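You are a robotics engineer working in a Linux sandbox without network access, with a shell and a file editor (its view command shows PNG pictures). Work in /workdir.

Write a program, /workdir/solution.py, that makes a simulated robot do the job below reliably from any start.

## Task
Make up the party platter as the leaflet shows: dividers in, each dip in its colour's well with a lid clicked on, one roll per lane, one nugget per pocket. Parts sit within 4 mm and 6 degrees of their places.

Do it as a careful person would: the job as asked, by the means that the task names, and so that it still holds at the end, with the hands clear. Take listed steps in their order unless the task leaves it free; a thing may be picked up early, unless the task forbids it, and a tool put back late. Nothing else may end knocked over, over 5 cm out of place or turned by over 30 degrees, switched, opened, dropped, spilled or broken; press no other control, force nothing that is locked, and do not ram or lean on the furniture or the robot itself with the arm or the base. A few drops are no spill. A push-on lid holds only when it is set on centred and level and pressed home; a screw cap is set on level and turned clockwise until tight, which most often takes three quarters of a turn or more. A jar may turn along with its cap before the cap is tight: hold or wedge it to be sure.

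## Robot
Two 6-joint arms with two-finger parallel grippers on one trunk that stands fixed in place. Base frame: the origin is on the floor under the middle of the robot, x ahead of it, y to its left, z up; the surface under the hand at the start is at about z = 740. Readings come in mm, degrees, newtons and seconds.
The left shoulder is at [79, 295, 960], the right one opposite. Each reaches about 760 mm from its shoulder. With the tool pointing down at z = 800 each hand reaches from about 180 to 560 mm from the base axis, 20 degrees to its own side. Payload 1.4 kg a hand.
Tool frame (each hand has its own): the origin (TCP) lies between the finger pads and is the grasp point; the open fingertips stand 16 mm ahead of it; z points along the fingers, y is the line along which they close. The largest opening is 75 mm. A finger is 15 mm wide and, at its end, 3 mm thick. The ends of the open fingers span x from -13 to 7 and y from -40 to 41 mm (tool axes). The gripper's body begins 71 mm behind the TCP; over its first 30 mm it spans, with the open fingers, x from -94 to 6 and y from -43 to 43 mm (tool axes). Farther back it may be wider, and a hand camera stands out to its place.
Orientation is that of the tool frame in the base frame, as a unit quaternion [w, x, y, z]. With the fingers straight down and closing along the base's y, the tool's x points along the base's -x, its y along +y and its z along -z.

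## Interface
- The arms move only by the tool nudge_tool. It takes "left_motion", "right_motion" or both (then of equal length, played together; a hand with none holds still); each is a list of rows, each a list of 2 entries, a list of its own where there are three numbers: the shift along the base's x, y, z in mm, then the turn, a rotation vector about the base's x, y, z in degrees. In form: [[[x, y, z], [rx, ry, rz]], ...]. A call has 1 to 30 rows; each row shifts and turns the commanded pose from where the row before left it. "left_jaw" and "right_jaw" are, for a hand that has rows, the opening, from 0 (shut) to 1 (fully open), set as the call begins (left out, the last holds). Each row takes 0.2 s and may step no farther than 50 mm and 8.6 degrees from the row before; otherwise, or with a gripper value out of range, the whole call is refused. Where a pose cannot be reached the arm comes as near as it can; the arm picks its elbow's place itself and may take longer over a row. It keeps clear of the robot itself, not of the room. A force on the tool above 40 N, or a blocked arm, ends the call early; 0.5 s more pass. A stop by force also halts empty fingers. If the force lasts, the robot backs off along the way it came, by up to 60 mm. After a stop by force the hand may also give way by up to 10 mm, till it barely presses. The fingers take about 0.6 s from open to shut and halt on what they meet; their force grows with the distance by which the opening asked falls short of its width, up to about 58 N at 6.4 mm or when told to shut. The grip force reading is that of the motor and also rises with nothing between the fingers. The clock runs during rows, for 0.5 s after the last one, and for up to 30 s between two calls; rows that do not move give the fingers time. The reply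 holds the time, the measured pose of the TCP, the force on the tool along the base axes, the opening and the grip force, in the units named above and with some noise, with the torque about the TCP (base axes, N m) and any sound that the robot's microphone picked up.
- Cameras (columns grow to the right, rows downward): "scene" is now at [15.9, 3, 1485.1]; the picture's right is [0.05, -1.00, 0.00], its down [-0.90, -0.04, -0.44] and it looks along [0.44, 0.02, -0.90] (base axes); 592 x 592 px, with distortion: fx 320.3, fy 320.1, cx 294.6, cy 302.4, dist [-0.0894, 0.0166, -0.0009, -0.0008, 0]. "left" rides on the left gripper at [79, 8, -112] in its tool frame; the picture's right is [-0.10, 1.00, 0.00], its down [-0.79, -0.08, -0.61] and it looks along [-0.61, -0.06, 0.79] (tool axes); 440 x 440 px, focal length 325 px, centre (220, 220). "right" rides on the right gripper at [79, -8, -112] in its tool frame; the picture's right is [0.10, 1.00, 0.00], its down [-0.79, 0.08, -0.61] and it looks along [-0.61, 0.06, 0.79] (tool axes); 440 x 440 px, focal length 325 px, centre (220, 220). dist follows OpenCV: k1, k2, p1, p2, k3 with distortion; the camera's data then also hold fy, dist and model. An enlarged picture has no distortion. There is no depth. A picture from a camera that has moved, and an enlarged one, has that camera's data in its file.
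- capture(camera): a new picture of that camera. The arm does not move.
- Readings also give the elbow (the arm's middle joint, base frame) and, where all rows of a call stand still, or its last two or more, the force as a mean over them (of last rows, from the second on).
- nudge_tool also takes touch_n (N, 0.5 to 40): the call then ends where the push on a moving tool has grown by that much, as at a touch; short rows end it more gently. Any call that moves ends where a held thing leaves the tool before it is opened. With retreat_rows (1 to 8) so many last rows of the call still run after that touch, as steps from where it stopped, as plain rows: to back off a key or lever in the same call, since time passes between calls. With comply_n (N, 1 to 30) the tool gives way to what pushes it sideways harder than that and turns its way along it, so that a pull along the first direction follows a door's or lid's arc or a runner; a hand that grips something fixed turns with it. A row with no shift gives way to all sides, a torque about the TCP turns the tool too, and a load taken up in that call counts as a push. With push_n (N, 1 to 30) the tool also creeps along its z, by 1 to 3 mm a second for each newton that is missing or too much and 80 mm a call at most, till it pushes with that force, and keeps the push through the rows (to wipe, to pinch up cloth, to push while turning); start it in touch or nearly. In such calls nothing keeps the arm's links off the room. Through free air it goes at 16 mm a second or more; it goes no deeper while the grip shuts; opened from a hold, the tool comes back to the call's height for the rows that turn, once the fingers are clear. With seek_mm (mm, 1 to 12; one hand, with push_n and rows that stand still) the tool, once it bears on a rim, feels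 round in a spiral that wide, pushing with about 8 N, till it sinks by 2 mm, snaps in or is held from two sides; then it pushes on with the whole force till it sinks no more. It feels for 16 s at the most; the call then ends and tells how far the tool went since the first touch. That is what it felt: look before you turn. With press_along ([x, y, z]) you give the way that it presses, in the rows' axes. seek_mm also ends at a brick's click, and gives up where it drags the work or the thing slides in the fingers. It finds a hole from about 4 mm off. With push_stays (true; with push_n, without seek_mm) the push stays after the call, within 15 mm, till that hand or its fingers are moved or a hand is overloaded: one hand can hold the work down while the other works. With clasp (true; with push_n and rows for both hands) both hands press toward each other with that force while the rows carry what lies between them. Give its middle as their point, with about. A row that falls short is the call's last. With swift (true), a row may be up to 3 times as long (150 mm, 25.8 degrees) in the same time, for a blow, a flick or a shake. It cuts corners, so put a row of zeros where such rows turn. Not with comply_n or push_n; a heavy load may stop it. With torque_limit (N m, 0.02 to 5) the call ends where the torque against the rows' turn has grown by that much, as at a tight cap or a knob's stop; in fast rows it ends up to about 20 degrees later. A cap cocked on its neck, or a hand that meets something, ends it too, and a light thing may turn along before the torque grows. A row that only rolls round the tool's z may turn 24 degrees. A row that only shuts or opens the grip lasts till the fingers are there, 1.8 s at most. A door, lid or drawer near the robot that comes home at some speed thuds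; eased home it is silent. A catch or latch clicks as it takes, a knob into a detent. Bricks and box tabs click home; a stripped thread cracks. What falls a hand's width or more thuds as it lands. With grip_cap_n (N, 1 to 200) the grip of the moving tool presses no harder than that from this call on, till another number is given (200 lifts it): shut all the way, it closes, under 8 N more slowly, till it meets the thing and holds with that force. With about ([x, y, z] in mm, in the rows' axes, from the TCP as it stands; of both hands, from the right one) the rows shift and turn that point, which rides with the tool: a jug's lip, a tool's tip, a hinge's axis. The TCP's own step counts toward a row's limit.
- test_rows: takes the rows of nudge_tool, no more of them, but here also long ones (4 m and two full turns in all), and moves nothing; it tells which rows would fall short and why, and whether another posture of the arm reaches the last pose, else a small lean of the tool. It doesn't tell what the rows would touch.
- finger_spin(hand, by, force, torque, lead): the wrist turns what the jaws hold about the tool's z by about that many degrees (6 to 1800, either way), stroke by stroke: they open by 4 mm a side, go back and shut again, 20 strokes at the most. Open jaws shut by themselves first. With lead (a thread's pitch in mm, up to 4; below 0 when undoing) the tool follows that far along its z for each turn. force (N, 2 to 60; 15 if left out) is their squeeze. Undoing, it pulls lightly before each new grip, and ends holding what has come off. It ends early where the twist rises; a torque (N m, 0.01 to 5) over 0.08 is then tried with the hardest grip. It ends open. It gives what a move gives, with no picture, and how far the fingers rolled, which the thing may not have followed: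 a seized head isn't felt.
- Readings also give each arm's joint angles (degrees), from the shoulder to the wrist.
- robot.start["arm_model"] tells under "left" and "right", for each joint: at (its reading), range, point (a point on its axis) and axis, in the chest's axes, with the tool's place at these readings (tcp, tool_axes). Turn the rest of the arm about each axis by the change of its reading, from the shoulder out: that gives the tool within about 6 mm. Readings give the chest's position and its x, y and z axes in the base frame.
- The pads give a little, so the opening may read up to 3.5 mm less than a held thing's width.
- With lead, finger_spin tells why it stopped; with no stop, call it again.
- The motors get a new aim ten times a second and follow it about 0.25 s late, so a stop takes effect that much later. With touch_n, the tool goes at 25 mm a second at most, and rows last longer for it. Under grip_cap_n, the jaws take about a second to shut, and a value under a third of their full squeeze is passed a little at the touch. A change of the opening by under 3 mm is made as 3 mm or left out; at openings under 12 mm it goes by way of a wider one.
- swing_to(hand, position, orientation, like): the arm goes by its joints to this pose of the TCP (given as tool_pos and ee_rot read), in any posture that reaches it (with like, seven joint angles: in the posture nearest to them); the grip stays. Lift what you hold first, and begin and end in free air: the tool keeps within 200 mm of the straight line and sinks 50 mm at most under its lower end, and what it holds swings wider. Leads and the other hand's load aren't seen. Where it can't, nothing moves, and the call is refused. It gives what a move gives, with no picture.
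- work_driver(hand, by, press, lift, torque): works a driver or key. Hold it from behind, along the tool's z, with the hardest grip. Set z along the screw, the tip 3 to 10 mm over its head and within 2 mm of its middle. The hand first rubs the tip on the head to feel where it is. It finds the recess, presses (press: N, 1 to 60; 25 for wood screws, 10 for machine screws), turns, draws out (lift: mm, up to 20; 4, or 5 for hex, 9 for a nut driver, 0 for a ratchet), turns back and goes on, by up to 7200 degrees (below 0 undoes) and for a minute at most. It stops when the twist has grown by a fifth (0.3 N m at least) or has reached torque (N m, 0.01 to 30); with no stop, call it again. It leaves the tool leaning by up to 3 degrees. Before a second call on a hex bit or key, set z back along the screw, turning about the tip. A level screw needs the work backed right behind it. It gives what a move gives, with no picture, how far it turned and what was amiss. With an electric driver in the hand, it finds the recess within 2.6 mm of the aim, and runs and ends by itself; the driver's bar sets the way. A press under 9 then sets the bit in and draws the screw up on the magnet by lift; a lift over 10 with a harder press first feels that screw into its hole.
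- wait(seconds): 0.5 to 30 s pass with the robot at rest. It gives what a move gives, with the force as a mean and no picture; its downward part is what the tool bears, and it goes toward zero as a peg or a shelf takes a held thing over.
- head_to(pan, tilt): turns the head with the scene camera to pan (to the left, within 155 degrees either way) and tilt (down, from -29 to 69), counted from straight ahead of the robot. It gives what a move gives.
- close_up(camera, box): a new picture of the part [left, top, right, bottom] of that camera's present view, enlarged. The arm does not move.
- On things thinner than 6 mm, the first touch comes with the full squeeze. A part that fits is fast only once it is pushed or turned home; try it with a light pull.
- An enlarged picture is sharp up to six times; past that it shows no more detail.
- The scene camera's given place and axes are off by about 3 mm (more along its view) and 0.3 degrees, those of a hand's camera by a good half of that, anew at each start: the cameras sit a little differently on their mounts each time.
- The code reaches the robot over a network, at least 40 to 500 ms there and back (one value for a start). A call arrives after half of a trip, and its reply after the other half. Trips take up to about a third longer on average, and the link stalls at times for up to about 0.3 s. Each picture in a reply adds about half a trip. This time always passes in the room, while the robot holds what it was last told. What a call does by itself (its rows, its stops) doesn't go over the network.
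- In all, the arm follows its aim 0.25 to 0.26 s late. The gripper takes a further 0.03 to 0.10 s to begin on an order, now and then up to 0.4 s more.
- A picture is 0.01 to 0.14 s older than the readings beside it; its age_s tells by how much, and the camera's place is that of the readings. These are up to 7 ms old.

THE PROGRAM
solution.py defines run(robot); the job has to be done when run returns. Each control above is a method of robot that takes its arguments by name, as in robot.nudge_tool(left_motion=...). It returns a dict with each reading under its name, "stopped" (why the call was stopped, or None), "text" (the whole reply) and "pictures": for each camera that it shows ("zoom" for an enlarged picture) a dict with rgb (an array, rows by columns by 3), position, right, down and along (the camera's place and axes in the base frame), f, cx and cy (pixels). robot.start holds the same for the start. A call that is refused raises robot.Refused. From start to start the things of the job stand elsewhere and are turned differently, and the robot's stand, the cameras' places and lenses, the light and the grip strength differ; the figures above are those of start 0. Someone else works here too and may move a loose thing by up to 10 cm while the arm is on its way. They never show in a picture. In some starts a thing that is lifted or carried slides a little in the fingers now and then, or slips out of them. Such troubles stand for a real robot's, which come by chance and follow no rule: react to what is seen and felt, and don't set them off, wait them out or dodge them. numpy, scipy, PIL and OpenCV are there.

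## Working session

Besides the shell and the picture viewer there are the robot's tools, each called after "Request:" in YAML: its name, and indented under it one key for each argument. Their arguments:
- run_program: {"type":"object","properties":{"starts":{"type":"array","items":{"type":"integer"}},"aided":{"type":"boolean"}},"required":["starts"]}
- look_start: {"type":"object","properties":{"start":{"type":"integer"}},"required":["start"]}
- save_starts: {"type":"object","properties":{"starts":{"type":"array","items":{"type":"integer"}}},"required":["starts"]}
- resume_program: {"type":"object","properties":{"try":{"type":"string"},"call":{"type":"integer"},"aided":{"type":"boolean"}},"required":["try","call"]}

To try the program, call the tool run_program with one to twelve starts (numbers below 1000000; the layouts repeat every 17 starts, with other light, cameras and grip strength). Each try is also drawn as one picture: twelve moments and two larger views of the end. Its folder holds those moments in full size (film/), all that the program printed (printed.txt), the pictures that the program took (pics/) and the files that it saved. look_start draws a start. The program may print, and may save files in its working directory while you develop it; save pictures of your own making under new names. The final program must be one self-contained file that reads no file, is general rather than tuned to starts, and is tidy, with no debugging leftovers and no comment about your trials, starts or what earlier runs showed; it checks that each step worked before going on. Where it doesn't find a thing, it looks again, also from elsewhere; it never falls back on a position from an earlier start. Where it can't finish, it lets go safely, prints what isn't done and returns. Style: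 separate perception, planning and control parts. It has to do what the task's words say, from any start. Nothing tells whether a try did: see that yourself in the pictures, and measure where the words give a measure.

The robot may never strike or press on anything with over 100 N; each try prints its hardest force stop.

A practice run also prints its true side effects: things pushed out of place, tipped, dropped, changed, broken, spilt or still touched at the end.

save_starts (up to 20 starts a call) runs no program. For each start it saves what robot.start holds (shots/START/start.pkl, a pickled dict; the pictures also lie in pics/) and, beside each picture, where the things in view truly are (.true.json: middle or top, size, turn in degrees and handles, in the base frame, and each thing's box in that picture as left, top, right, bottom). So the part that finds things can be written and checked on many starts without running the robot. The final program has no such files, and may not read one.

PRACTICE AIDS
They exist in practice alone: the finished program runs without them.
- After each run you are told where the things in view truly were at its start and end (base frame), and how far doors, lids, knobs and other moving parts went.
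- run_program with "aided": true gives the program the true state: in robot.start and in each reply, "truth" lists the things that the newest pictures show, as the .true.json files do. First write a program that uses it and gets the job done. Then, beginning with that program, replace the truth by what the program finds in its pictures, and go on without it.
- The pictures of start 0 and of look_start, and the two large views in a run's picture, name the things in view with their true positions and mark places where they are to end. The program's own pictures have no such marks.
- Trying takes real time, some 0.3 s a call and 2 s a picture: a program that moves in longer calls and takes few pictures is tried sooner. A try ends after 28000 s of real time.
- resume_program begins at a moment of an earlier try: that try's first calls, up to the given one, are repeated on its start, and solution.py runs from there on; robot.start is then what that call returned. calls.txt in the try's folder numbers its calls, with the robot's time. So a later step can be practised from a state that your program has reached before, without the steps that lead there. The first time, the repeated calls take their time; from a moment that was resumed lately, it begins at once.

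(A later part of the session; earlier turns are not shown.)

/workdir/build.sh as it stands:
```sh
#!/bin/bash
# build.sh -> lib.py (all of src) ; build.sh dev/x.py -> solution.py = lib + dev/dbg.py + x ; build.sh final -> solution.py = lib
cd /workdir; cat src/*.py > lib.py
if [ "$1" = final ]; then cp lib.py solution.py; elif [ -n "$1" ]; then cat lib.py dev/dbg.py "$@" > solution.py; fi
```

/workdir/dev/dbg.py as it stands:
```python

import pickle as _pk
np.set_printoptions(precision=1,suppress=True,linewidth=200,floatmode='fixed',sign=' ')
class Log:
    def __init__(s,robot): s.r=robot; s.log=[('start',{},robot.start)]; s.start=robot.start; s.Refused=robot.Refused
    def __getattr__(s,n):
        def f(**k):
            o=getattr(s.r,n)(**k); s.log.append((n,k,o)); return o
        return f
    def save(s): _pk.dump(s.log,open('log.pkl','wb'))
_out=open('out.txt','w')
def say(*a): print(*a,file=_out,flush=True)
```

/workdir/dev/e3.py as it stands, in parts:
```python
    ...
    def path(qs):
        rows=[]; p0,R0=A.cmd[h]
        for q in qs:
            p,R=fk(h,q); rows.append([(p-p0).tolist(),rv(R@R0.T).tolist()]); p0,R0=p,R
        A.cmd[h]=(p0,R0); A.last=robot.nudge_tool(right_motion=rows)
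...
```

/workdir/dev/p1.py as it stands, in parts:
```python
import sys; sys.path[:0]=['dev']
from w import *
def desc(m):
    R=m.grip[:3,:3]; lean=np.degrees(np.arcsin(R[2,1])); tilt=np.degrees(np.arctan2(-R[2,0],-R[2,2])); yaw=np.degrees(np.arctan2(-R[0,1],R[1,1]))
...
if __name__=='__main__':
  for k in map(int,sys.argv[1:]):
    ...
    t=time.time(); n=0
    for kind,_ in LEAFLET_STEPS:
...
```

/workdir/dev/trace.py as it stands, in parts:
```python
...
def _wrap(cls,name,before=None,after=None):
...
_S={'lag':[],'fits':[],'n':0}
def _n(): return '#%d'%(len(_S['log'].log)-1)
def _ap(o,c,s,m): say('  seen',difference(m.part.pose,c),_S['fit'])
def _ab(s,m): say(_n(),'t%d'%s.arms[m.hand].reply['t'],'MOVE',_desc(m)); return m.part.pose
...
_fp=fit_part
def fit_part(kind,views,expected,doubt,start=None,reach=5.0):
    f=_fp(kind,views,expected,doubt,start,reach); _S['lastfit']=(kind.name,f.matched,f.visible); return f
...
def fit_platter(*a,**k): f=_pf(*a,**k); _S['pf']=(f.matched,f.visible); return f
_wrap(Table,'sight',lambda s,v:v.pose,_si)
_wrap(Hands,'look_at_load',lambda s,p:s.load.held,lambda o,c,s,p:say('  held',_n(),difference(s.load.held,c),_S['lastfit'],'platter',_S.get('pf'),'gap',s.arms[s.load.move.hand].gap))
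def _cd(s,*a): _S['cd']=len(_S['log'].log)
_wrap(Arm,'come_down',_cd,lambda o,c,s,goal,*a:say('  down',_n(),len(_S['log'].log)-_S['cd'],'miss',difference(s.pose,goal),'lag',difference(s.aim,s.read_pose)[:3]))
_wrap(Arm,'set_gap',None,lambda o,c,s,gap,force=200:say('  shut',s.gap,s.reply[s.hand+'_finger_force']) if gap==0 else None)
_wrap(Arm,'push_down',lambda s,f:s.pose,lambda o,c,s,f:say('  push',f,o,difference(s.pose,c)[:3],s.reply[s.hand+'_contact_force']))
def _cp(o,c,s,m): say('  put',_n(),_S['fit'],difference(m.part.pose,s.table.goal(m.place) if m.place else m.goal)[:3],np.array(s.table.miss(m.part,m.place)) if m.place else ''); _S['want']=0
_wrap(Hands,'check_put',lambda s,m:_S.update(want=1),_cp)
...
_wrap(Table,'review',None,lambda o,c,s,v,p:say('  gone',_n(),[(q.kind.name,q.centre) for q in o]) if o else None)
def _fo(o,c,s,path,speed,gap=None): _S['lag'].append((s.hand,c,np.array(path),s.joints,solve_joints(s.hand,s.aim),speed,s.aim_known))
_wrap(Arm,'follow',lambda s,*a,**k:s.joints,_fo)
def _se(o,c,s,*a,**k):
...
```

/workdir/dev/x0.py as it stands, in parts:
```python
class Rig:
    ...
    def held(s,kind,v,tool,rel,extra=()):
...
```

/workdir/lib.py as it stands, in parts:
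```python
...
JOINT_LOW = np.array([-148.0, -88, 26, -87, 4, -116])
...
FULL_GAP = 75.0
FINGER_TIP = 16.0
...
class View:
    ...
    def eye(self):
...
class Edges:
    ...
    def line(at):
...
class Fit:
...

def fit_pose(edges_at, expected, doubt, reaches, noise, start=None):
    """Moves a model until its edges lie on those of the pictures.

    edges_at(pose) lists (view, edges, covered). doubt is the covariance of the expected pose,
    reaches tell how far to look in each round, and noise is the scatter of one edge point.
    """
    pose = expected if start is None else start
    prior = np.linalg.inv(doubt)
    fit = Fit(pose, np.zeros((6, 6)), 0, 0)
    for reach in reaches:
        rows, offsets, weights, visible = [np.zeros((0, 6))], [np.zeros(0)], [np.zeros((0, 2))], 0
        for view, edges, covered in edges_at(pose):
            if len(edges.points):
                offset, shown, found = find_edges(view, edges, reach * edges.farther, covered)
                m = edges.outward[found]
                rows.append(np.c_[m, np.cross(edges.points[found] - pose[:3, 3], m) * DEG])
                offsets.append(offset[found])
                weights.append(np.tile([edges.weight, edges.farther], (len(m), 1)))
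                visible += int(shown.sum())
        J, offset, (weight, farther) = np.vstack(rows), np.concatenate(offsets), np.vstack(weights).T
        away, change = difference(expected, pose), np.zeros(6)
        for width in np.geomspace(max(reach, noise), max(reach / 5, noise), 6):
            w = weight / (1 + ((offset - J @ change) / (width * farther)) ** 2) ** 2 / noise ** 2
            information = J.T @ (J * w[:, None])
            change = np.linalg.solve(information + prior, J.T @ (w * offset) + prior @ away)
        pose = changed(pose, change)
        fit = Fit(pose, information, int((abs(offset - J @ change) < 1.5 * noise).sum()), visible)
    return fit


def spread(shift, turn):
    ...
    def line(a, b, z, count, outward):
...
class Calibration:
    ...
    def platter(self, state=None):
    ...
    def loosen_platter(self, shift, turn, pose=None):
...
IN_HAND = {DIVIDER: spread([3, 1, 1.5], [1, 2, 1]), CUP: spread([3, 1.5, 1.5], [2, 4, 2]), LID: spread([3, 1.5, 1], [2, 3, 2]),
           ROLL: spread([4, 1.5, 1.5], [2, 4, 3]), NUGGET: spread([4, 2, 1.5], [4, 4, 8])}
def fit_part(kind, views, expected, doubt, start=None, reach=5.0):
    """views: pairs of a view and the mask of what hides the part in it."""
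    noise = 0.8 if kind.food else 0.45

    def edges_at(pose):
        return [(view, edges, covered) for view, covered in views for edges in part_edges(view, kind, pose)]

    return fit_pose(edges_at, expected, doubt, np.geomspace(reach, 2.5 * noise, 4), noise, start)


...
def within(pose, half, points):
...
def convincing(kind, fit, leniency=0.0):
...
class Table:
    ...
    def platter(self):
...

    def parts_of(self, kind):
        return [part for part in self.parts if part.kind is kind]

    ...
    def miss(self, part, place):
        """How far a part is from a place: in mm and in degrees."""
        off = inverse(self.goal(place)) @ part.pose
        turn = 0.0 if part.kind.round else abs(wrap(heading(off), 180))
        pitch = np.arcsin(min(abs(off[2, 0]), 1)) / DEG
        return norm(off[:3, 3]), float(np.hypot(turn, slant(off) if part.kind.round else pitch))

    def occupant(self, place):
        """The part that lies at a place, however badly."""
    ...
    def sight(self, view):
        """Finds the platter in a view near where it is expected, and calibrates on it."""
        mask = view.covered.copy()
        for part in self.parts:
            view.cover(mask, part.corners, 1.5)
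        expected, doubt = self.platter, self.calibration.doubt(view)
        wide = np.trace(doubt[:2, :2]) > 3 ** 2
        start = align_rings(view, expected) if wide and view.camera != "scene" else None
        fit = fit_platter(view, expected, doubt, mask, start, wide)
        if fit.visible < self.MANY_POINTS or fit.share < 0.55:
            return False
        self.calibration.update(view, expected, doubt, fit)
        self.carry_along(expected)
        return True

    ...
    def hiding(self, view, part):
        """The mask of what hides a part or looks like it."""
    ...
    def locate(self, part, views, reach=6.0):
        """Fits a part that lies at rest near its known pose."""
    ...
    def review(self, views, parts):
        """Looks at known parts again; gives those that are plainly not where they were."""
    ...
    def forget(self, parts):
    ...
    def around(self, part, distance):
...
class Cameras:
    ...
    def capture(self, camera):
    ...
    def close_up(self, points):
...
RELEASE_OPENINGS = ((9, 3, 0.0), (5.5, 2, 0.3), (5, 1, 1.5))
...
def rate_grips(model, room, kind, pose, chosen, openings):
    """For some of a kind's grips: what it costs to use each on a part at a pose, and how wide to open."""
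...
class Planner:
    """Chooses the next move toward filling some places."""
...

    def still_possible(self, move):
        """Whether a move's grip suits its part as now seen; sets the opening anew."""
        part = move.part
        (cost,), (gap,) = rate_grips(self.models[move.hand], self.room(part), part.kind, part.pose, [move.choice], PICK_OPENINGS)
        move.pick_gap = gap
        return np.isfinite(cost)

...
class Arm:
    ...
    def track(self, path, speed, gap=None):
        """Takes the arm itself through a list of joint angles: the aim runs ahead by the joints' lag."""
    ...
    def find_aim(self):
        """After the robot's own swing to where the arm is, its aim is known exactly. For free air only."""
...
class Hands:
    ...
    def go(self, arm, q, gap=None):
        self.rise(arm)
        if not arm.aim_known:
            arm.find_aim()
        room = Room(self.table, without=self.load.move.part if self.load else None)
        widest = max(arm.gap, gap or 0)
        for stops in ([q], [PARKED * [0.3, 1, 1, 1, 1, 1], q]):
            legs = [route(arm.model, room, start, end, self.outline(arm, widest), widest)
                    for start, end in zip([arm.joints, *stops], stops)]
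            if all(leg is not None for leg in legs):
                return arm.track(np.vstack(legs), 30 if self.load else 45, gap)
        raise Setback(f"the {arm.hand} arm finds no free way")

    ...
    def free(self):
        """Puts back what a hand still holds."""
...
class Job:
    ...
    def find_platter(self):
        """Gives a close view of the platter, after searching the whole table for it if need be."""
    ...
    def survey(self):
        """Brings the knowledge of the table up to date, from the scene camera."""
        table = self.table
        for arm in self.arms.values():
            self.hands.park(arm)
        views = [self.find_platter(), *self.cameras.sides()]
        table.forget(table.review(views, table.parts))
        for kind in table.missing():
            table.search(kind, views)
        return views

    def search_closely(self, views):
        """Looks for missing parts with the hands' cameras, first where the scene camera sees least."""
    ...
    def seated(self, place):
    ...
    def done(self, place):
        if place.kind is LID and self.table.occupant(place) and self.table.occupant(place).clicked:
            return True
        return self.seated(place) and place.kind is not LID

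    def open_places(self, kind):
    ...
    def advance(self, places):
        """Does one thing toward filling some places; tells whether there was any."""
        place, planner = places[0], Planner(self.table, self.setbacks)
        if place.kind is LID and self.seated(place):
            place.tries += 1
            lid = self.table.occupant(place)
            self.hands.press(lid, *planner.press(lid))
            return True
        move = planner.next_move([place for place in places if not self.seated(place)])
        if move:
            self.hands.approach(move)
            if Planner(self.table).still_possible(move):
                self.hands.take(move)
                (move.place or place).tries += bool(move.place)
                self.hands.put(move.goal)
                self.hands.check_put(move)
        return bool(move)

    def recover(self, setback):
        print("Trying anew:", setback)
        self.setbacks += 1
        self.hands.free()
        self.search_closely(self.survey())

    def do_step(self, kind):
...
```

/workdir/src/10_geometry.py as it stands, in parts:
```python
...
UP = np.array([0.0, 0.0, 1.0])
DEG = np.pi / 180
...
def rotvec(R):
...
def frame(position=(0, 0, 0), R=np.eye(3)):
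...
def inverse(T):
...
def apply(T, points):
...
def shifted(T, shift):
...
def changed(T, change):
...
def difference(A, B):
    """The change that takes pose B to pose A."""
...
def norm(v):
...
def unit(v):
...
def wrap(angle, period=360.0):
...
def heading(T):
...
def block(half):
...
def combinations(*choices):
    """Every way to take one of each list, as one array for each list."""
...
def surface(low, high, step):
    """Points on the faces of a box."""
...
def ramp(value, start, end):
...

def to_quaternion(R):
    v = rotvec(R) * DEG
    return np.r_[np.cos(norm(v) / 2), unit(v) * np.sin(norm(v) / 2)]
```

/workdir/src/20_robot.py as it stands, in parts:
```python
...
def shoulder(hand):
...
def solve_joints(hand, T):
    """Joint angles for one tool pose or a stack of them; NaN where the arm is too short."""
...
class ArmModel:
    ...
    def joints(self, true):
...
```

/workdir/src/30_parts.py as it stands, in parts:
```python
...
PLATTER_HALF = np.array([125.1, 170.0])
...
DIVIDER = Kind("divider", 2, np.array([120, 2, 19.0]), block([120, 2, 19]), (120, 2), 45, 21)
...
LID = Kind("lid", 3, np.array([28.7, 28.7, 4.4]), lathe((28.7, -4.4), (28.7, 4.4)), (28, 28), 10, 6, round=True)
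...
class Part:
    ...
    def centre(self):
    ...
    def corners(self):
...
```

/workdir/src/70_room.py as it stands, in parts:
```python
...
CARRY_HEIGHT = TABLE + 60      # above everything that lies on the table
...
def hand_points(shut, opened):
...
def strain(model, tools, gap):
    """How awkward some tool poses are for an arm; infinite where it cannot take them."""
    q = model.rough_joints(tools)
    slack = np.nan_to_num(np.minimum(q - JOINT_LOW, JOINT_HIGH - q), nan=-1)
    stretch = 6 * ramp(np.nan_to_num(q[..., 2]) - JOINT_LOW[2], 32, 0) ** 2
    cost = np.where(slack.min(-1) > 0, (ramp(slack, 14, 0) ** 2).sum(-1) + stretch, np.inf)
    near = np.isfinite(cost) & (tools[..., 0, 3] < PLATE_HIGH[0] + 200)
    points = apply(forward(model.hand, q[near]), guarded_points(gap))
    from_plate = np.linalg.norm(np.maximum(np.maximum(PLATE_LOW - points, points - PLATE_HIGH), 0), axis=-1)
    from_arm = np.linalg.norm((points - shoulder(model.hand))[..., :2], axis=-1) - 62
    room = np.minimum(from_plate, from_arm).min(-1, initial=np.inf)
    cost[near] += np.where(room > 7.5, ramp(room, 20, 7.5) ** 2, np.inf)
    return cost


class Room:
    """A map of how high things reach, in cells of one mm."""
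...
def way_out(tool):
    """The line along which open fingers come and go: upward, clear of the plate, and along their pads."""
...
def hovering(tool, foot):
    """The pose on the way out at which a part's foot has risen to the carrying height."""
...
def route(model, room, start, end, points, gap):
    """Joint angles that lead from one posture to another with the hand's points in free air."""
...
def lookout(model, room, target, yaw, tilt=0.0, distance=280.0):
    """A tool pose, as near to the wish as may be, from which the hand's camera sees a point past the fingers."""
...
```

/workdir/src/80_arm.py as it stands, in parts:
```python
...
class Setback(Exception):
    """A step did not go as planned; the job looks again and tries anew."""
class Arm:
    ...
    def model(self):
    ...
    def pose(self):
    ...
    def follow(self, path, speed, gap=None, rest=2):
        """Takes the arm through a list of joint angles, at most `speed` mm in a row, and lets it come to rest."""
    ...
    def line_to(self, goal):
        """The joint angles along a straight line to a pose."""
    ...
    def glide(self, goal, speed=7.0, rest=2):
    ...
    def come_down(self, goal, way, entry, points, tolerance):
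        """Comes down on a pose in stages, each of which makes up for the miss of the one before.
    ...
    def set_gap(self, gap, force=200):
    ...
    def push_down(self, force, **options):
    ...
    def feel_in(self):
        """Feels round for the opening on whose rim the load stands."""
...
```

```bash
cd /workdir && cat > dev/ed.py <<'EOF'
def sub(f,a,b,c=1):
    import glob
    f=glob.glob('/workdir/src/%s*'%f)[0] if '/' not in f else f
    s=open(f).read(); assert a in s,(f,a); open(f,'w').write(s.replace(a,b,c))
EOF
python3 - <<'EOF'
import sys; sys.path[:0]=['dev']
from ed import *
sub('10','''def to_quaternion(R):
    v = rotvec(R) * DEG
    return np.r_[np.cos(norm(v) / 2), unit(v) * np.sin(norm(v) / 2)]


''','')
sub('70','ramp(np.nan_to_num(q[..., 2]) - JOINT_LOW[2], 32, 0)','ramp(slack[..., 2] + 30 * (q[..., 2] > 90), 30, 0)'.replace("slack[..., 2] + 30 * (q[..., 2] > 90), 30, 0","np.nan_to_num(q[..., 2]), 62, JOINT_LOW[2]"))
sub('40','def fit_pose(edges_at, expected, doubt, reaches, noise, start=None):','def fit_pose(edges_at, expected, doubt, reaches, noise, start=None, swell=1e-3):')
sub('40','''reaches tell how far to look in each round, and noise is the scatter of one edge point.
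''','''reaches tell how far to look in each round, noise is the scatter of one edge point, and swell
    is by how much the whole outline may be wider or narrower than the model's.
''')
sub('40','''    prior = np.linalg.inv(doubt)
''','''    prior = np.diag(np.full(7, swell ** -2.0))
    prior[:6, :6] = np.linalg.inv(doubt)
''')
sub('40','[np.zeros((0, 6))]','[np.zeros((0, 7))]')
sub('40','pose[:3, 3], m) * DEG])','pose[:3, 3], m) * DEG, np.ones(len(m))])')
sub('40','away, change = difference(expected, pose), np.zeros(6)','away, change = np.r_[difference(expected, pose), 0], np.zeros(7)')
sub('40','pose = changed(pose, change)\n        fit = Fit(pose, information,','pose = changed(pose, change[:6])\n        fit = Fit(pose, information[:6, :6],')
sub('55','''4), noise, start)''','''4), noise, start, 0.7 if kind.food else 1e-3)''')
sub('55','''def fit_part(''','''def squashed(kind, direction, amount):
    """A soft kind as it looks when it has been squeezed along a direction."""
    across_grip = kind.hull @ direction
    return replace(kind, hull=kind.hull - np.outer(across_grip, direction) * amount / np.ptp(across_grip))


def fit_part(''')
sub('60','''        if fit.visible < self.MANY_POINTS or fit.share < 0.55:
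''','''        if fit.share < 0.85 and not wide:
            looser = doubt + spread([4, 4, 0], [0, 0, 1])
            nudged = max((fit_platter(view, expected, looser, mask, shifted(expected, shift))
                          for shift in combinations((-5, 0, 5), (-5, 0, 5), [0]).T), key=lambda fit: fit.matched)
            if nudged.matched > 1.2 * fit.matched and nudged.share > 0.7 and nudged.visible >= self.MANY_POINTS:
                self.calibration.loosen_platter(4, 1)
                fit, doubt = nudged, looser
        if fit.visible < self.MANY_POINTS or fit.share < 0.55:
''')
sub('60','''        return norm(off[:3, 3]), float(''','''        rise = max(off[2, 3] + abs(off[2, 0]) * DIVIDER.half[0] * (part.kind is DIVIDER), 0)
        return float(np.hypot(norm(off[:2, 3]), rise)), float(''')
sub('75','''    def still_possible(self, move):''','''    def still_reachable(self, move, goal):
        """Whether a move's grip can put its part down at a pose."""
        room = self.room(move.part)
        return np.isfinite(rate_grips(self.models[move.hand], room, move.part.kind, goal, [move.choice], RELEASE_OPENINGS)[0][0])

    def still_possible(self, move):''')
EOF
cat > src/85_handling.py <<'EOF'
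# ======================================================================================
# Control: taking, putting and pressing
# ======================================================================================

PARKED = np.array([-42.0, -8, 97, 72, 90, 0])


@dataclass
class Load:
    """A part in a hand."""
    move: Move
    held: np.ndarray           # the part in the tool's frame
    origin: np.ndarray         # where it was taken from
    gap: float
    goal: np.ndarray           # in the frame of the platter, if it lies on that


class Hands:
    """Carries out single moves, one arm at a time, and checks each against the cameras and the readings."""
    SETTLE = 6                 # rows that it takes a hand to stand quite still

    def __init__(self, arms, table, cameras):
        self.arms, self.table, self.cameras = arms, table, cameras
        self.load = None

    # ---- through free air

    def outline(self, arm, gap):
        """Points of a hand and of what it holds, in the tool's frame."""
        points = hand_points(gap, gap)
        if self.load and self.load.move.hand == arm.hand:
            half = self.load.move.part.kind.half
            points = np.vstack([points, apply(self.load.held, surface(-half, half, 20))])
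        return points

    def rise(self, arm):
        """Lifts a hand clear of the table; an arm that is nearly straight also draws it in."""
        tool = arm.pose
        lowest = apply(tool, self.outline(arm, arm.gap))[:, 2].min()
        if lowest < CARRY_HEIGHT - 12:
            inward = unit((shoulder(arm.hand) - tool[:3, 3]) * [1, 1, 0])
            lines = [arm.line_to(shifted(hovering(tool, lowest), inward * pull)) for pull in (0, 15, 40)]
            arm.follow(next((line for line in lines if line[:, 2].min() > min(JOINT_LOW[2], arm.joints[2] - 1)), lines[-1]), 7)

    def go(self, arm, q, gap=None):
        self.rise(arm)
        room = Room(self.table, without=self.load.move.part if self.load else None)
        widest = max(arm.gap, gap or 0)
        for stops in ([q], [PARKED * [0.3, 1, 1, 1, 1, 1], q]):
            legs = [route(arm.model, room, start, end, self.outline(arm, widest), widest)
                    for start, end in zip([arm.joints, *stops], stops)]
            if all(leg is not None for leg in legs):
                return arm.follow(np.vstack(legs), 25 if self.load else 35, gap, self.SETTLE)
        raise Setback(f"the {arm.hand} arm finds no free way")

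    def park(self, arm):
        if abs(arm.joints - PARKED).max() > 4:
            self.go(arm, PARKED)

    def travel(self, arm, tool, gap=None):
        for other in self.arms.values():
            if other is not arm:
                self.park(other)
        q = arm.model.joints(tool)
        if np.isnan(q).any():
            raise Setback(f"the {arm.hand} arm does not reach")
        self.go(arm, q, gap)

    def look_at(self, arm, target, yaw, tilt=0.0, distance=280.0):
        """A view of a point from the hand's camera, if the arm finds a pose for it."""
        tool = lookout(arm.model, Room(self.table), target, yaw, tilt, distance)
        if tool is not None:
            self.travel(arm, tool, FULL_GAP)
            return self.cameras.capture(arm.hand)

    # ---- taking

    def approach(self, move):
        """Brings the hand over a part and looks at it and its neighbours; tells whether it lies as thought."""
        arm, part, before = self.arms[move.hand], move.part, move.part.pose
        self.travel(arm, hovering(part.pose @ move.grip, part.corners[:, 2].min()), move.pick_gap)
        view = self.cameras.capture(arm.hand)
        if self.table.on_platter(part.pose):
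            self.table.sight(view)
        fit = self.table.locate(part, [view], 9)
        if not convincing(part.kind, fit, 0.2):
            raise Setback(f"the {part.kind.name} is not where it was")
        part.pose = fit.pose
        doubtful = self.table.review([view], self.table.around(part, 110))
        if doubtful and self.table.review([self.cameras.close_up(part.centre + block([130, 130, 0]))], doubtful):
            raise Setback(f"something near the {part.kind.name} has been moved")
        return norm(difference(part.pose, before)[3:]) < 25

    def take(self, move):
        arm, part, kind = self.arms[move.hand], move.part, move.part.kind
        tool, tips = part.pose @ move.grip, [[0, 0, FINGER_TIP]]
        above = hovering(tool, part.corners[:, 2].min())
        if abs(arm.gap - move.pick_gap) > 2:
            arm.set_gap(move.pick_gap)
        entry = part.corners[:, 2].max() - apply(tool, tips)[0, 2]
        if not arm.come_down(tool, way_out(tool), entry, tips, min((move.pick_gap - move.width) / 2 - 1, 2)):
            raise Setback(f"the fingers do not get down beside the {kind.name}")
        arm.set_gap(move.width - kind.give if kind.give else 0, kind.grip_force)
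        if not max(move.width - 8, 1.2) < arm.gap < move.width + 3:
            arm.set_gap(move.pick_gap)
            raise Setback(f"the fingers missed the {kind.name}")
        planned = inverse(move.grip)
        slid = difference(inverse(arm.pose) @ part.pose, planned) * [1, 0, 1, 0, 1, 0]
        goal = inverse(self.table.platter) @ move.goal if self.table.on_platter(move.goal) else None
        self.load = Load(move, changed(planned, slid), arm.pose @ changed(planned, slid), arm.gap, goal)
        arm.glide(shifted(arm.pose, (above - tool)[:3, 3]))

    def weigh_up_load(self, views):
        """Measures how the load lies in the hand; tells whether it is still there."""
        load, part, arm = self.load, self.load.move.part, self.arms[self.load.move.hand]
        tool = views[0].pose @ inverse(arm.model.mount)
        part.pose, kind = tool @ load.held, part.kind
        axes = np.kron(np.eye(2), tool[:3, :3])
        shape = squashed(kind, load.held[1, :3], load.move.width - arm.gap) if kind.give else kind
        fit = fit_part(shape, [(view, self.table.hiding(view, part)) for view in views], part.pose,
                       axes @ IN_HAND[kind] @ axes.T, reach=7)
        if convincing(kind, fit, 0.3):
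            part.pose = fit.pose
        load.held = inverse(arm.pose) @ part.pose
        return arm.gap > max(load.gap - 8, 1.2) and (convincing(kind, fit, 0.3) or not kind.give)

    # ---- putting

    def look_before_putting(self, on_platter):
        part, arm = self.load.move.part, self.arms[self.load.move.hand]
        part.pose = arm.pose @ self.load.held
        views = [self.cameras.capture(arm.hand)]
        if on_platter:
            seen = self.table.sight(views[0])
            if not seen or part.kind is DIVIDER:
                views.append(self.cameras.platter())
                if not self.table.sight(views[1]) and not seen:
                    raise Setback("the platter is not where it was")
        if not self.weigh_up_load(views):
            raise Setback(f"the {part.kind.name} slipped out")

    def put(self, goal):
        """Sets the load down at a pose and draws the hand back."""
        load, part, arm = self.load, self.load.move.part, self.arms[self.load.move.hand]
        kind, relative = part.kind, inverse(self.table.platter) @ goal
        on_platter, foot = self.table.on_platter(goal), goal[2, 3] - part.kind.half[2]
        self.travel(arm, hovering(goal @ inverse(load.held), foot))
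        for _ in range(4):
            self.look_before_putting(on_platter)
            goal = self.table.platter @ relative if on_platter else goal
            tool = goal @ inverse(load.held)
            ends = apply(load.held, [(x * kind.half[0] * (not kind.round), 0, 0) for x in (-1, 1)])
            if not arm.come_down(tool, way_out(tool), kind.entry, ends, 0.9 if kind is DIVIDER else 1.3) and kind is DIVIDER:
                arm.feel_in()
            self.table.calibration.loosen_platter(0.25, 0.06)
            if arm.above(tool) < arm.JAMMED + 3 * kind.food:
                break
            arm.glide(hovering(tool, foot), rest=self.SETTLE)
        else:
            raise Setback(f"the {kind.name} does not go in")
        part.pose = arm.pose @ load.held
        arm.set_gap(max(load.move.release_gap, arm.gap + 6))
        self.load = None
        arm.glide(shifted(arm.pose, (hovering(tool, foot) - tool)[:3, 3]), rest=self.SETTLE)

    def check_put(self, move):
        """Sees where a part has come to rest."""
        arm, part, table = self.arms[move.hand], move.part, self.table
        views = [self.cameras.capture(arm.hand)] + [self.cameras.platter() for _ in range(part.kind is DIVIDER)]
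        views = [view for view in views if not table.on_platter(part.pose) or table.sight(view)]
        fit = table.locate(part, views)
        if not convincing(part.kind, fit, 0.2):
            raise Setback(f"the {part.kind.name} is not where it was put")
        part.pose = fit.pose

    def press(self, lid, hand, tool):
        """Presses a lid home with shut fingertips; tells whether it clicked."""
        arm, above = self.arms[hand], hovering(tool, lid.centre[2])
        self.travel(arm, above, 0)
        arm.heard = ""
        arm.come_down(shifted(tool, UP), UP, 2, [[0, 0, FINGER_TIP]], 2)
        for force in (12, 22, 30):
            if not arm.heard:
                arm.push_down(force)
        arm.glide(above)
        self.table.calibration.loosen_platter(0.25, 0.06)
        return "snap" in arm.heard or "click" in arm.heard

    def check_load(self):
        """Forgets a load that is no longer in the hand."""
        if self.load and not self.weigh_up_load([self.cameras.capture(self.load.move.hand)]):
            self.table.forget([self.load.move.part])
            self.load = None


EOF
python3 - <<'EOF'
import sys; sys.path[:0]=['dev']
from ed import *
sub('60','''    def parts_of(self, kind):''','''    def on_platter(self, pose):
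        return bool(within(self.platter, PLATTER_HALF, pose[:3, 3]))

    def parts_of(self, kind):''')
sub('90','''        table.forget(table.review(views, table.parts))
''','''        table.forget(table.review(views, [part for part in table.parts if part is not held]))
''')
sub('90','''        views = [self.find_platter(),''','''        held = self.hands.load and self.hands.load.move.part
        if held:
            held.pose = self.arms[self.hands.load.move.hand].pose @ self.hands.load.held
        views = [self.find_platter(),''')
sub('90','''            arm.find_aim()
            arm.track(np.linspace(arm.joints, PARKED, 12)[1:], 45, FULL_GAP)''','''            arm.follow(np.linspace(arm.joints, PARKED, 12)[1:], 35, FULL_GAP)''')
sub('90','''        if place.kind is LID and self.table.occupant(place) and self.table.occupant(place).clicked:
            return True
        return self.seated(place) and place.kind is not LID
''','''        return place.clicked if place.kind is LID else self.seated(place)
''')
sub('90','''            self.hands.press(lid, *planner.press(lid))''','''            place.clicked = self.hands.press(lid, *planner.press(lid))''')
sub('90','''            self.hands.approach(move)
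            if Planner(self.table).still_possible(move):''','''            if self.hands.approach(move) and Planner(self.table).still_possible(move):''')
sub('90','''        self.hands.free()
        self.search_closely(self.survey())
''','''        self.hands.check_load()
        views = self.survey()
        if self.hands.load:
            self.unload(self.hands.load)
        else:
            self.search_closely(views)

    def unload(self, load):
        """Takes a load on to its place if it can still get there, or else back."""
        move = load.move
        goal = move.goal if load.goal is None else self.table.platter @ load.goal
        load.attempts += 1
        if load.attempts < 3 and Planner(self.table).still_reachable(move, goal):
            self.hands.put(goal)
        else:
            self.hands.put(load.origin)
        self.hands.check_put(move)
''')
sub('85','''if it lies on that
''','''if it lies on that
    attempts: int = 0
''')
EOF
python3 - <<'EOF'
s=open('/workdir/dev/trace.py').read()
s=s.replace("def _ap(o,c,s,m): say('  seen',difference(m.part.pose,c),_S['fit'])","""def _tr(part):
    L=_S['log'].log; tr=next((o['truth'] for _,_,o in L[::-1][:3] if o.get('truth')),None)
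    if not tr: return ''
    c=[t for t in tr if part.kind.name in t['name'] and norm(np.array(t['centre'])-part.centre)<25]
    if not c: return ''
    t=min(c,key=lambda t:norm(np.array(t['centre'])-part.centre))
    return 'ERR %s yaw %.0f tilt %s'%(part.centre-t['centre'],0 if part.kind.round else wrap(heading(part.pose)-t['yaw']-90*(part.kind is DIVIDER),180),t['tilt'])
def _ap(o,c,s,m): say('  seen',_n(),difference(m.part.pose,c),_S['fit'],_tr(m.part))""")
s=s.replace("_wrap(Hands,'look_at_load',lambda s,p:s.load.held,","_wrap(Hands,'weigh_up_load',lambda s,p:s.load.held,").replace("'gap',s.arms[s.load.move.hand].gap))","_tr(s.load.move.part)))")
s=s.replace("'lag',difference(s.aim,s.read_pose)[:3]))","'' if o else 'JAM'))")
s=s.replace("say('  shut',s.gap,s.reply[s.hand+'_finger_force']) if gap==0 else None","say('  shut',s.gap,s.reply[s.hand+'_finger_force']) if force<200 else None")
s=s.replace("_wrap(Arm,'push_down',lambda s,f:s.pose,lambda o,c,s,f:say('  push',f,o,difference(s.pose,c)[:3],s.reply[s.hand+'_contact_force']))","_wrap(Arm,'push_down',lambda s,f,**k:s.pose,lambda o,c,s,f,**k:say('  push',f,s.reply.get('heard'),difference(s.pose,c),s.reply[s.hand+'_contact_force'],s.reply['stopped'] or '',s.reply['text'].split('head pan')[1][20:] if k else ''))")
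s=s.replace("if m.place else ''); _S['want']=0","if m.place else '',_tr(m.part)); _S['want']=0")
s=s.replace("def _fo(o,c,s,path,speed,gap=None): _S['lag'].append((s.hand,c,np.array(path),s.joints,solve_joints(s.hand,s.aim),speed,s.aim_known))\n_wrap(Arm,'follow',lambda s,*a,**k:s.joints,_fo)","def _fo(o,c,s,path,speed,gap=None,rest=2): _S['lag'].append((s.hand,c[0],np.array(path),s.joints,c[1],s.lead,speed,len(_S['log'].log)-1))\n_wrap(Arm,'follow',lambda s,*a,**k:(s.joints,s.lead),_fo)")
open('/workdir/dev/trace.py','w').write(s)
EOF
./build.sh dev/trace.py && python3 -c "import solution" && python3 dev/p1.py 8 1 9 11 2>&1 | tail -50
```

```text
== layout 8
   l roll(580,422)->(301,139) c4.2 y180 t-10 l0 a-2 g28/43/33
   l nugget(428,380)->(478,-102) c3.5 y180 t36 l0 a0 g35/51/45
   l nugget(250,268)->(478,-44) c3.0 y0 t20 l0 a0 g35/51/41
   l nugget(632,297)->(322,-44) c6.0 y-150 t-10 l-7 a0 g40/56/46
   20 moves 16s
== layout 1
   l roll(591,429)->(309,91) c3.2 y0 t30 l0 a-6 g28/43/33
   r nugget(286,237)->(486,-150) c3.7 y180 t36 l0 a0 g35/51/45
   l nugget(582,373)->(408,-150) c4.1 y0 t42 l0 a0 g35/51/45
   l nugget(546,244)->(486,-92) c4.4 y180 t36 l0 a0 g35/51/41
   l nugget(459,249)->(408,-92) c3.1 y0 t20 l0 a0 g35/51/41
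   l nugget(751,225)->(325,225)* c23.7 y-90 t52 l14 a0 g48/58/58
   21 moves 17s
== layout 9
   r nugget(362,220)->(478,-151) c4.6 y0 t42 l0 a0 g35/51/45
   l nugget(565,243)->(400,-151) c4.0 y180 t36 l0 a0 g35/51/45
   l nugget(237,309)->(478,-93) c5.5 y-165 t-30 l0 a0 g36/52/46
   l nugget(294,236)->(400,-93) c3.3 y15 t-10 l0 a0 g36/52/46
   l nugget(767,246)->(350,250)* c20.4 y-150 t52 l7 a0 g40/56/50
   21 moves 26s
== layout 11
   r dip(579,-344)->(384,-7) c3.5 y0 t45 l0 a0 g51/66/60
   r nugget(226,218)->(465,-142) c4.0 y180 t30 l0 a0 g35/51/45
   l nugget(525,242)->(387,-143) c3.3 y0 t20 l-7 a0 g35/51/45
   l nugget(412,245)->(464,-84) c3.4 y0 t30 l0 a0 g35/51/41
   l nugget(225,299)->(386,-85) c2.7 y-165 t-10 l0 a0 g36/52/46
   l nugget(701,307)->(325,225)* c6.3 y0 t36 l0 a0 g35/51/45
   21 moves 17s
```

Request:
run_program:
  starts: [8,7]
  aided: true

```text
start 8: the program ran to its end; ended at 3965 s after 1932 calls; force stops 0; side effects: party roll0 on the floor; party roll2 on the floor; picture: runs/017_start8/film.png
truly, at the start (base frame, mm): party platter middle [400.0, 34.0, 755.0], turned -90.0 degrees; platter divider middle [395.0, -343.0, 767.0], turned -90.0 degrees; platter divider middle [395.0, -389.0, 767.0], turned -90.0 degrees; golden spring roll middle [250.0, 401.0, 760.0], turned -87.0 degrees; golden spring roll middle [308.0, 407.0, 760.0], turned -92.0 degrees; golden spring roll middle [366.0, 401.0, 760.0], turned -89.0 degrees; golden spring roll middle [375.0, 492.0, 753.0], turned 0.0 degrees; golden spring roll middle [493.0, 469.0, 760.0], turned 85.0 degrees; golden nugget middle [250.0, 270.0, 759.0], turned -85.0 degrees; golden nugget middle [308.0, 278.0, 759.0], turned -96.0 degrees; golden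 nugget middle [366.0, 270.0, 759.0], turned 92.0 degrees; golden nugget middle [429.0, 381.0, 759.0], turned 159.0 degrees; golden nugget middle [633.0, 299.0, 751.0], turned -97.0 degrees; golden nugget middle [562.0, 306.0, 759.0], turned 83.0 degrees; chilli dip cup middle [385.0, -189.0, 764.0], turned -90.0 degrees; mustard dip cup middle [480.0, -189.0, 764.0], turned -90.0 degrees
truly, at the end (base frame, mm): party platter middle [400.0, 34.0, 755.0], turned -90.0 degrees; platter divider middle [401.0, -8.0, 765.0], turned -90.0 degrees; platter divider middle [401.0, 76.0, 765.0], turned -90.0 degrees; golden spring roll middle [500.0, 142.0, 758.0], turned -90.0 degrees; golden spring roll middle [194.0, 602.0, 752.0], turned -140.0 degrees; golden spring roll middle [460.0, 141.0, 757.0], turned 91.0 degrees; golden spring roll middle [582.0, 425.0, 753.0], turned -90.0 degrees; golden nugget middle [478.0, -43.0, 757.0], turned -1.0 degrees; golden nugget middle [323.0, -101.0, 757.0], turned -176.0 degrees; golden nugget middle [400.0, -44.0, 757.0], turned -177.0 degrees; golden nugget middle [478.0, -102.0, 757.0], turned -179.0 degrees; golden nugget middle [321.0, -45.0, 757.0], turned 1.0 degrees; golden nugget middle [401.0, -101.0, 757.0], turned 0.0 degrees; chilli dip cup middle [322.0, 33.0, 762.0], turned -92.0 degrees; mustard dip cup middle [401.0, 33.0, 762.0], turned -90.0 degrees; plum dip cup middle [479.0, 35.0, 762.0], turned -90.0 degrees
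 row 11 (left hand): the arm was blocked (forearm on something outside); the commanded pose is now the measured one
Trying anew: the left arm was stopped: stopped in row 13 (left hand): the arm was blocked; the commanded pose is now the measured one
Trying anew: the left arm was stopped: stopped in row 16 (left hand): the arm was blocked (forearm on something outside); the commanded pose is now the measured one
Trying anew: the left arm was stopped: stopped in row 4 (left hand): the arm was blocked (forearm on something outside); the commanded pose is now the measured one
Trying anew: the roll is not where it was
Trying anew: the left arm was stopped: stopped in row 17 (left hand): the arm was blocked (forearm on something outside); the commanded pose is now the measured one
Trying anew: the roll is not where it was
Trying anew: the roll is not where it was
Trying anew: the left arm was stopped: stopped in row 9 (left hand): the arm was blocked (forearm on something outside); the commanded pose is now the measured one
Trying anew: the left arm was stopped: stopped in row 17 (left hand): the arm was blocked (forearm on something outside); the commanded pose is now the measured one
Trying anew: the roll is not where it was
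Trying anew: the left arm was stopped: stopped in row 4 (left hand): the arm was blocked (forearm on something outside); the commanded pose is now the measured one
Trying anew: the left arm was stopped: stopped in row 5 (left hand): the arm was blocked (forearm on something outside); the commanded pose is now the measured one
Trying anew: the left arm was stopped: stopped in row 5 (left hand): the arm was blocked (forearm on something outside); the commanded pose is now the measured one
Trying anew: the left arm was stopped: stopped in row 17 (left hand): the arm was blocked (forearm on something outside); the commanded pose is now the measured one
Trying anew: the left arm was stopped: stopped in row 4 (left hand): the arm was blocked (forearm on something outside); the commanded pose is now the measured one
Trying anew: the roll is not where it was
Trying anew: the left arm was stopped: stopped in row 4 (left hand): the arm was blocked (forearm on something outside); the commanded pose is now the measured one
Trying anew: the left arm was stopped: stopped in row 9 (left hand): the arm was blocked (forearm on something outside); the commanded pose is now the measured one
Not done: roll 3
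Not done: roll 4
Not done: roll 5
Not done: roll 6

start 7: the program ran to its end; ended at 1190 s after 657 calls; force stops 0; side effects: party roll3 broken; party nugget0 is still touched; picture: runs/017_start7/film.png
truly, at the start (base frame, mm): party platter middle [463.0, -53.0, 755.0], turned -91.0 degrees; platter divider middle [445.0, -443.0, 767.0], turned -90.0 degrees; platter divider middle [445.0, -489.0, 767.0], turned -90.0 degrees; golden spring roll middle [293.0, 340.0, 760.0], turned -88.0 degrees; golden spring roll middle [351.0, 346.0, 760.0], turned -93.0 degrees; golden spring roll middle [409.0, 339.0, 760.0], turned -90.0 degrees; golden spring roll middle [467.0, 345.0, 760.0], turned -94.0 degrees; golden spring roll middle [539.0, 376.0, 760.0], turned 96.0 degrees; golden nugget middle [292.0, 209.0, 759.0], turned -86.0 degrees; golden nugget middle [350.0, 217.0, 759.0], turned -97.0 degrees; golden nugget middle [408.0, 208.0, 759.0], turned 91.0 degrees; golden nugget middle [468.0, 201.0, 759.0], turned 89.0 degrees; golden nugget middle [524.0, 207.0, 759.0], turned 85.0 degrees; golden nugget middle [598.0, 230.0, 759.0], turned 11.0 degrees; chilli dip cup middle [435.0, -289.0, 764.0], turned -90.0 degrees; mustard dip cup middle [613.0, -379.0, 764.0], turned 40.0 degrees
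truly, at the end (base frame, mm): party platter middle [466.0, 42.0, 770.0], turned -89.0 degrees; platter divider middle [465.0, 82.0, 784.0], turned -89.0 degrees; platter divider middle [467.0, -1.0, 776.0], turned -89.0 degrees; golden spring roll middle [293.0, 340.0, 760.0], turned -88.0 degrees; golden spring roll middle [565.0, 141.0, 782.0], turned -89.0 degrees; golden spring roll middle [526.0, 139.0, 781.0], turned -91.0 degrees; golden spring roll middle [470.0, 346.0, 760.0], turned -94.0 degrees; golden spring roll middle [539.0, 376.0, 760.0], turned 96.0 degrees; golden spring roll middle [627.0, 333.0, 758.0], turned 151.0 degrees; golden nugget middle [263.0, -466.0, 1029.0], turned 138.0 degrees; golden nugget middle [350.0, 217.0, 759.0], turned -97.0 degrees; golden nugget middle [408.0, 208.0, 759.0], turned 91.0 degrees; golden nugget middle [468.0, 201.0, 759.0], turned 89.0 degrees; golden nugget middle [524.0, 207.0, 759.0], turned 85.0 degrees; golden nugget middle [598.0, 230.0, 759.0], turned 11.0 degrees; chilli dip cup middle [388.0, 40.0, 777.0], turned -89.0 degrees
ng anew: the platter is not to be seen
Trying anew: the platter is not to be seen
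Trying anew: the platter is not to be seen
Trying anew: the platter is not to be seen
Trying anew: the platter is not to be seen
Trying anew: the platter is not to be seen
Trying anew: the platter is not to be seen
Trying anew: the platter is not to be seen
Trying anew: the platter is not to be seen
Trying anew: the platter is not to be seen
Trying anew: the platter is not to be seen
Trying anew: the platter is not to be seen
Trying anew: the platter is not to be seen
Trying anew: the platter is not to be seen
Trying anew: the platter is not to be seen
Trying anew: the platter is not to be seen
Trying anew: the platter is not to be seen
Trying anew: the platter is not to be seen
Trying anew: the platter is not where it was
Trying anew: the platter is not to be seen
Trying anew: the platter is not to be seen
Trying anew: the platter is not to be seen
Trying anew: the platter is not to be seen
Trying anew: the platter is not to be seen
Trying anew: the platter is not to be seen
Trying anew: the platter is not to be seen
Trying anew: the platter is not to be seen
Trying anew: the platter is not to be seen
Trying anew: the platter is not to be seen
Trying anew: the platter is not to be seen
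Trying anew: the platter is not to be seen
Trying anew: the platter is not to be seen
Trying anew: the platter is not to be seen
Trying anew: the platter is not to be seen
Trying anew: the platter is not to be seen
Trying anew: the platter is not to be seen
Trying anew: the platter is not to be seen
Trying anew: the platter is not to be seen
Trying anew: the platter is not to be seen
Trying anew: the platter is not to be seen
Trying anew: the platter is not to be seen
Trying anew: the platter is not to be seen
Trying anew: the platter is not to be seen
Trying anew: the platter is not to be seen
Trying anew: the platter is not to be seen
Trying anew: the platter is not to be seen
Trying anew: the platter is not to be seen
Trying anew: the platter is not to be seen
Trying anew: the platter is not to be seen
Trying anew: the platter is not to be seen
Trying anew: the platter is not to be seen
Trying anew: the platter is not to be seen
Trying anew: the platter is not to be seen
Giving up: the platter is not to be seen
Not done: roll 3
Not done: roll 4
Not done: roll 5
Not done: roll 6
Not done: nugget 1
Not done: nugget 2
Not done: nugget 3
Not done: nugget 4
Not done: nugget 5
Not done: nugget 6
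```

```bash
cd /workdir; cut -c1-190 runs/017_start8/out.txt | head -24; echo ...; awk '/MOVE . roll/{f=1} f' runs/017_start8/out.txt | cut -c1-170 | head -42
```

```text
#30 survey [2, 3, 3, 6, 6]
ready [2, 3, 3, 6, 6] platter [400.3  33.5  -0.1] offsets [ 4.0  0.3  0.9] [ 1.8 -0.1 -1.2]
#30 t72 MOVE r divider(394,-388)->(400,75) c0.0 y0 t20 l0 a-2 g4/19/14
  seen #32 [-2.7  2.8  0.0 -0.0 -0.3  0.4] (32, 32) ERR [-3.3  3.1 -0.0] yaw 0 tilt 0
  down #41 9 miss [-1.7  0.8 -0.9 -0.1  0.2  0.3] 
  shut 3.1 54.0
  held #46 [ 0.2 -0.1  0.2  0.1  0.2 -0.0] ('divider', 8, 10) platter (176, 176) ERR [-3.2 -1.0 -0.6] yaw -0 tilt 0
  down #51 5 miss [-0.9 -0.7 22.1 -0.0  0.3 -0.0] JAM
  push 9 None [ -1.8  -1.2 -11.2  -1.4  -2.1   0.2] [0.3, 2.0, 0.3] stopped in row 10 (right hand): it sank and bears again, or is held from two sides; the commanded pose is now the measured
  held #55 [ 1.2  0.8  0.2 -0.0  0.2 -0.1] ('divider', 10, 11) platter (170, 170) ERR [-3.1 -1.8 -0.2] yaw 0 tilt 3
  down #68 13 miss [ 3.2  1.6 13.3  0.4 -1.0 -0.3] JAM
  push 9 None [ 1.3  2.1 -5.2  2.4 -3.6 -0.4] [-3.6, -6.7, 10.0]  
  held #72 [-1.4  0.3  0.4 -0.1 -0.2  0.2] ('divider', 15, 15) platter (148, 148) ERR [-4.4 -1.5 -1.0] yaw -0 tilt 0
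  down #84 12 miss [-0.4 -0.4 17.7  0.2 -0.3 -0.2] JAM
  push 9 None [ -0.9  -0.3 -17.9  -0.7   1.8   0.2] [0.7, 1.6, -0.4] stopped in row 10 (right hand): it sank and bears again, or is held from two sides; the commanded pose is now the measure
  put #89 (34, 34) [-1.2 -1.1  0.7] [ 2.1  0.3] ERR [-0.9 -1.5  0.7] yaw -0 tilt 0
#89 t203 MOVE r divider(372,-340)->(400,-9) c0.0 y0 t15 l0 a-1 g4/19/14
  seen #91 [16.9 -1.5  0.1  0.0 -0.6 -0.3] (35, 35) ERR [-5.5  0.9  0.1] yaw -0 tilt 0
  down #100 9 miss [-1.3  1.0 -0.8 -0.1  0.5  0.2] 
  shut 3.1 47.8
  held #105 [-0.1 -0.8  0.5  0.0  0.1  0.2] ('divider', 14, 14) platter (243, 243) ERR [-5.8 -1.9  0.8] yaw -0 tilt 1
  down #116 11 miss [ 3.0  3.4 22.5  0.7 -0.9 -0.1] JAM
  push 9 None [ 3.8  0.8 -7.8  2.4 -3.6 -0.3] [-4.1, -2.6, 10.2]  
  held #120 [-3.9  1.7 -0.1  0.4  0.8 -0.6] ('divider', 23, 23) platter (230, 230) ERR [-0.4 -0.7  0.6] yaw -0 tilt 7
...
#402 t831 MOVE l roll(365,398)->(500,139) c0.6 y180 t0 l0 a0 g28/43/33
  seen #404 [-0.0  2.5 -0.2  0.1  0.0 -0.7] (122, 122) ERR [-0.4  0.3 -0.7] yaw -0 tilt 0
  down #412 8 miss [ 2.2  0.6 -0.1  0.1 -0.4  0.1] 
#413 SETBACK the left arm was stopped: stopped in row 4 (left hand): the held thing left the tool; the commanded pose is now the measured one (122, 122)
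  gone #418 [('roll', array([ 365.6,  401.3,  759.3]))]
#418 survey [2, 3, 3, 5, 6]
  reply #419 {'heard': 'thud, thud'}
#420 look left [ 195.0  420.0  755.0] True
#422 look left [ 195.0  280.0  755.0] True
#424 look left [ 640.0  420.0  755.0] True
#426 look left [ 640.0  280.0  755.0] True
#428 look left [ 420.0  420.0  755.0] True
#431 look right [ 420.0 -208.0  755.0] True
#434 look left [ 420.0  280.0  755.0] True
#437 look right [ 420.0 -348.0  755.0] True
#437 t948 MOVE l roll(250,398)->(500,139) c0.8 y180 t0 l0 a0 g28/43/33
  gone #440 [('roll', array([ 166.1,  347.6,  751.5]))]
  seen #441 [-0.0  2.7 -0.2  0.3  0.1 -0.6] (122, 122) ERR [-0.0  0.3 -0.7] yaw -0 tilt 2
  down #450 9 miss [ 1.2  0.1  0.7  0.1 -0.4  0.1] 
#451 SETBACK the left arm was stopped: stopped in row 4 (left hand): the held thing left the tool; the commanded pose is now the measured one (122, 122)
  gone #456 [('roll', array([ 250.0,  401.3,  759.3]))]
#456 survey [2, 3, 3, 5, 6]
  reply #457 {'heard': 'thud'}
#458 look left [ 195.0  420.0  755.0] True
#460 look left [ 195.0  280.0  755.0] True
#462 look left [ 640.0  420.0  755.0] True
#464 look left [ 640.0  280.0  755.0] True
#466 look left [ 420.0  420.0  755.0] True
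#469 look right [ 420.0 -208.0  755.0] True
#472 look left [ 420.0  280.0  755.0] True
#475 look right [ 420.0 -348.0  755.0] True
#475 t1047 MOVE l roll(307,404)->(500,139) c1.1 y0 t0 l0 a0 g28/43/33
  seen #478 [-0.7 -0.8 -0.2 -1.8  0.1 -0.7] (119, 122) ERR [-0.9 -3.2 -0.7] yaw -0 tilt 0
  down #487 9 miss [-1.1 -0.2  0.4  0.2 -0.2  0.3] 
#488 SETBACK the left arm was stopped: stopped in row 4 (left hand): the held thing left the tool; the commanded pose is now the measured one (119, 122)
  gone #493 [('roll', array([ 307.1,  403.8,  759.3]))]
#493 survey [2, 3, 3, 5, 6]
  reply #494 {'heard': 'thud'}
#495 look left [ 195.0  420.0  755.0] True
#497 look left [ 195.0  280.0  755.0] True
#499 look left [ 640.0  420.0  755.0] True
#501 look left [ 640.0  280.0  755.0] True
```

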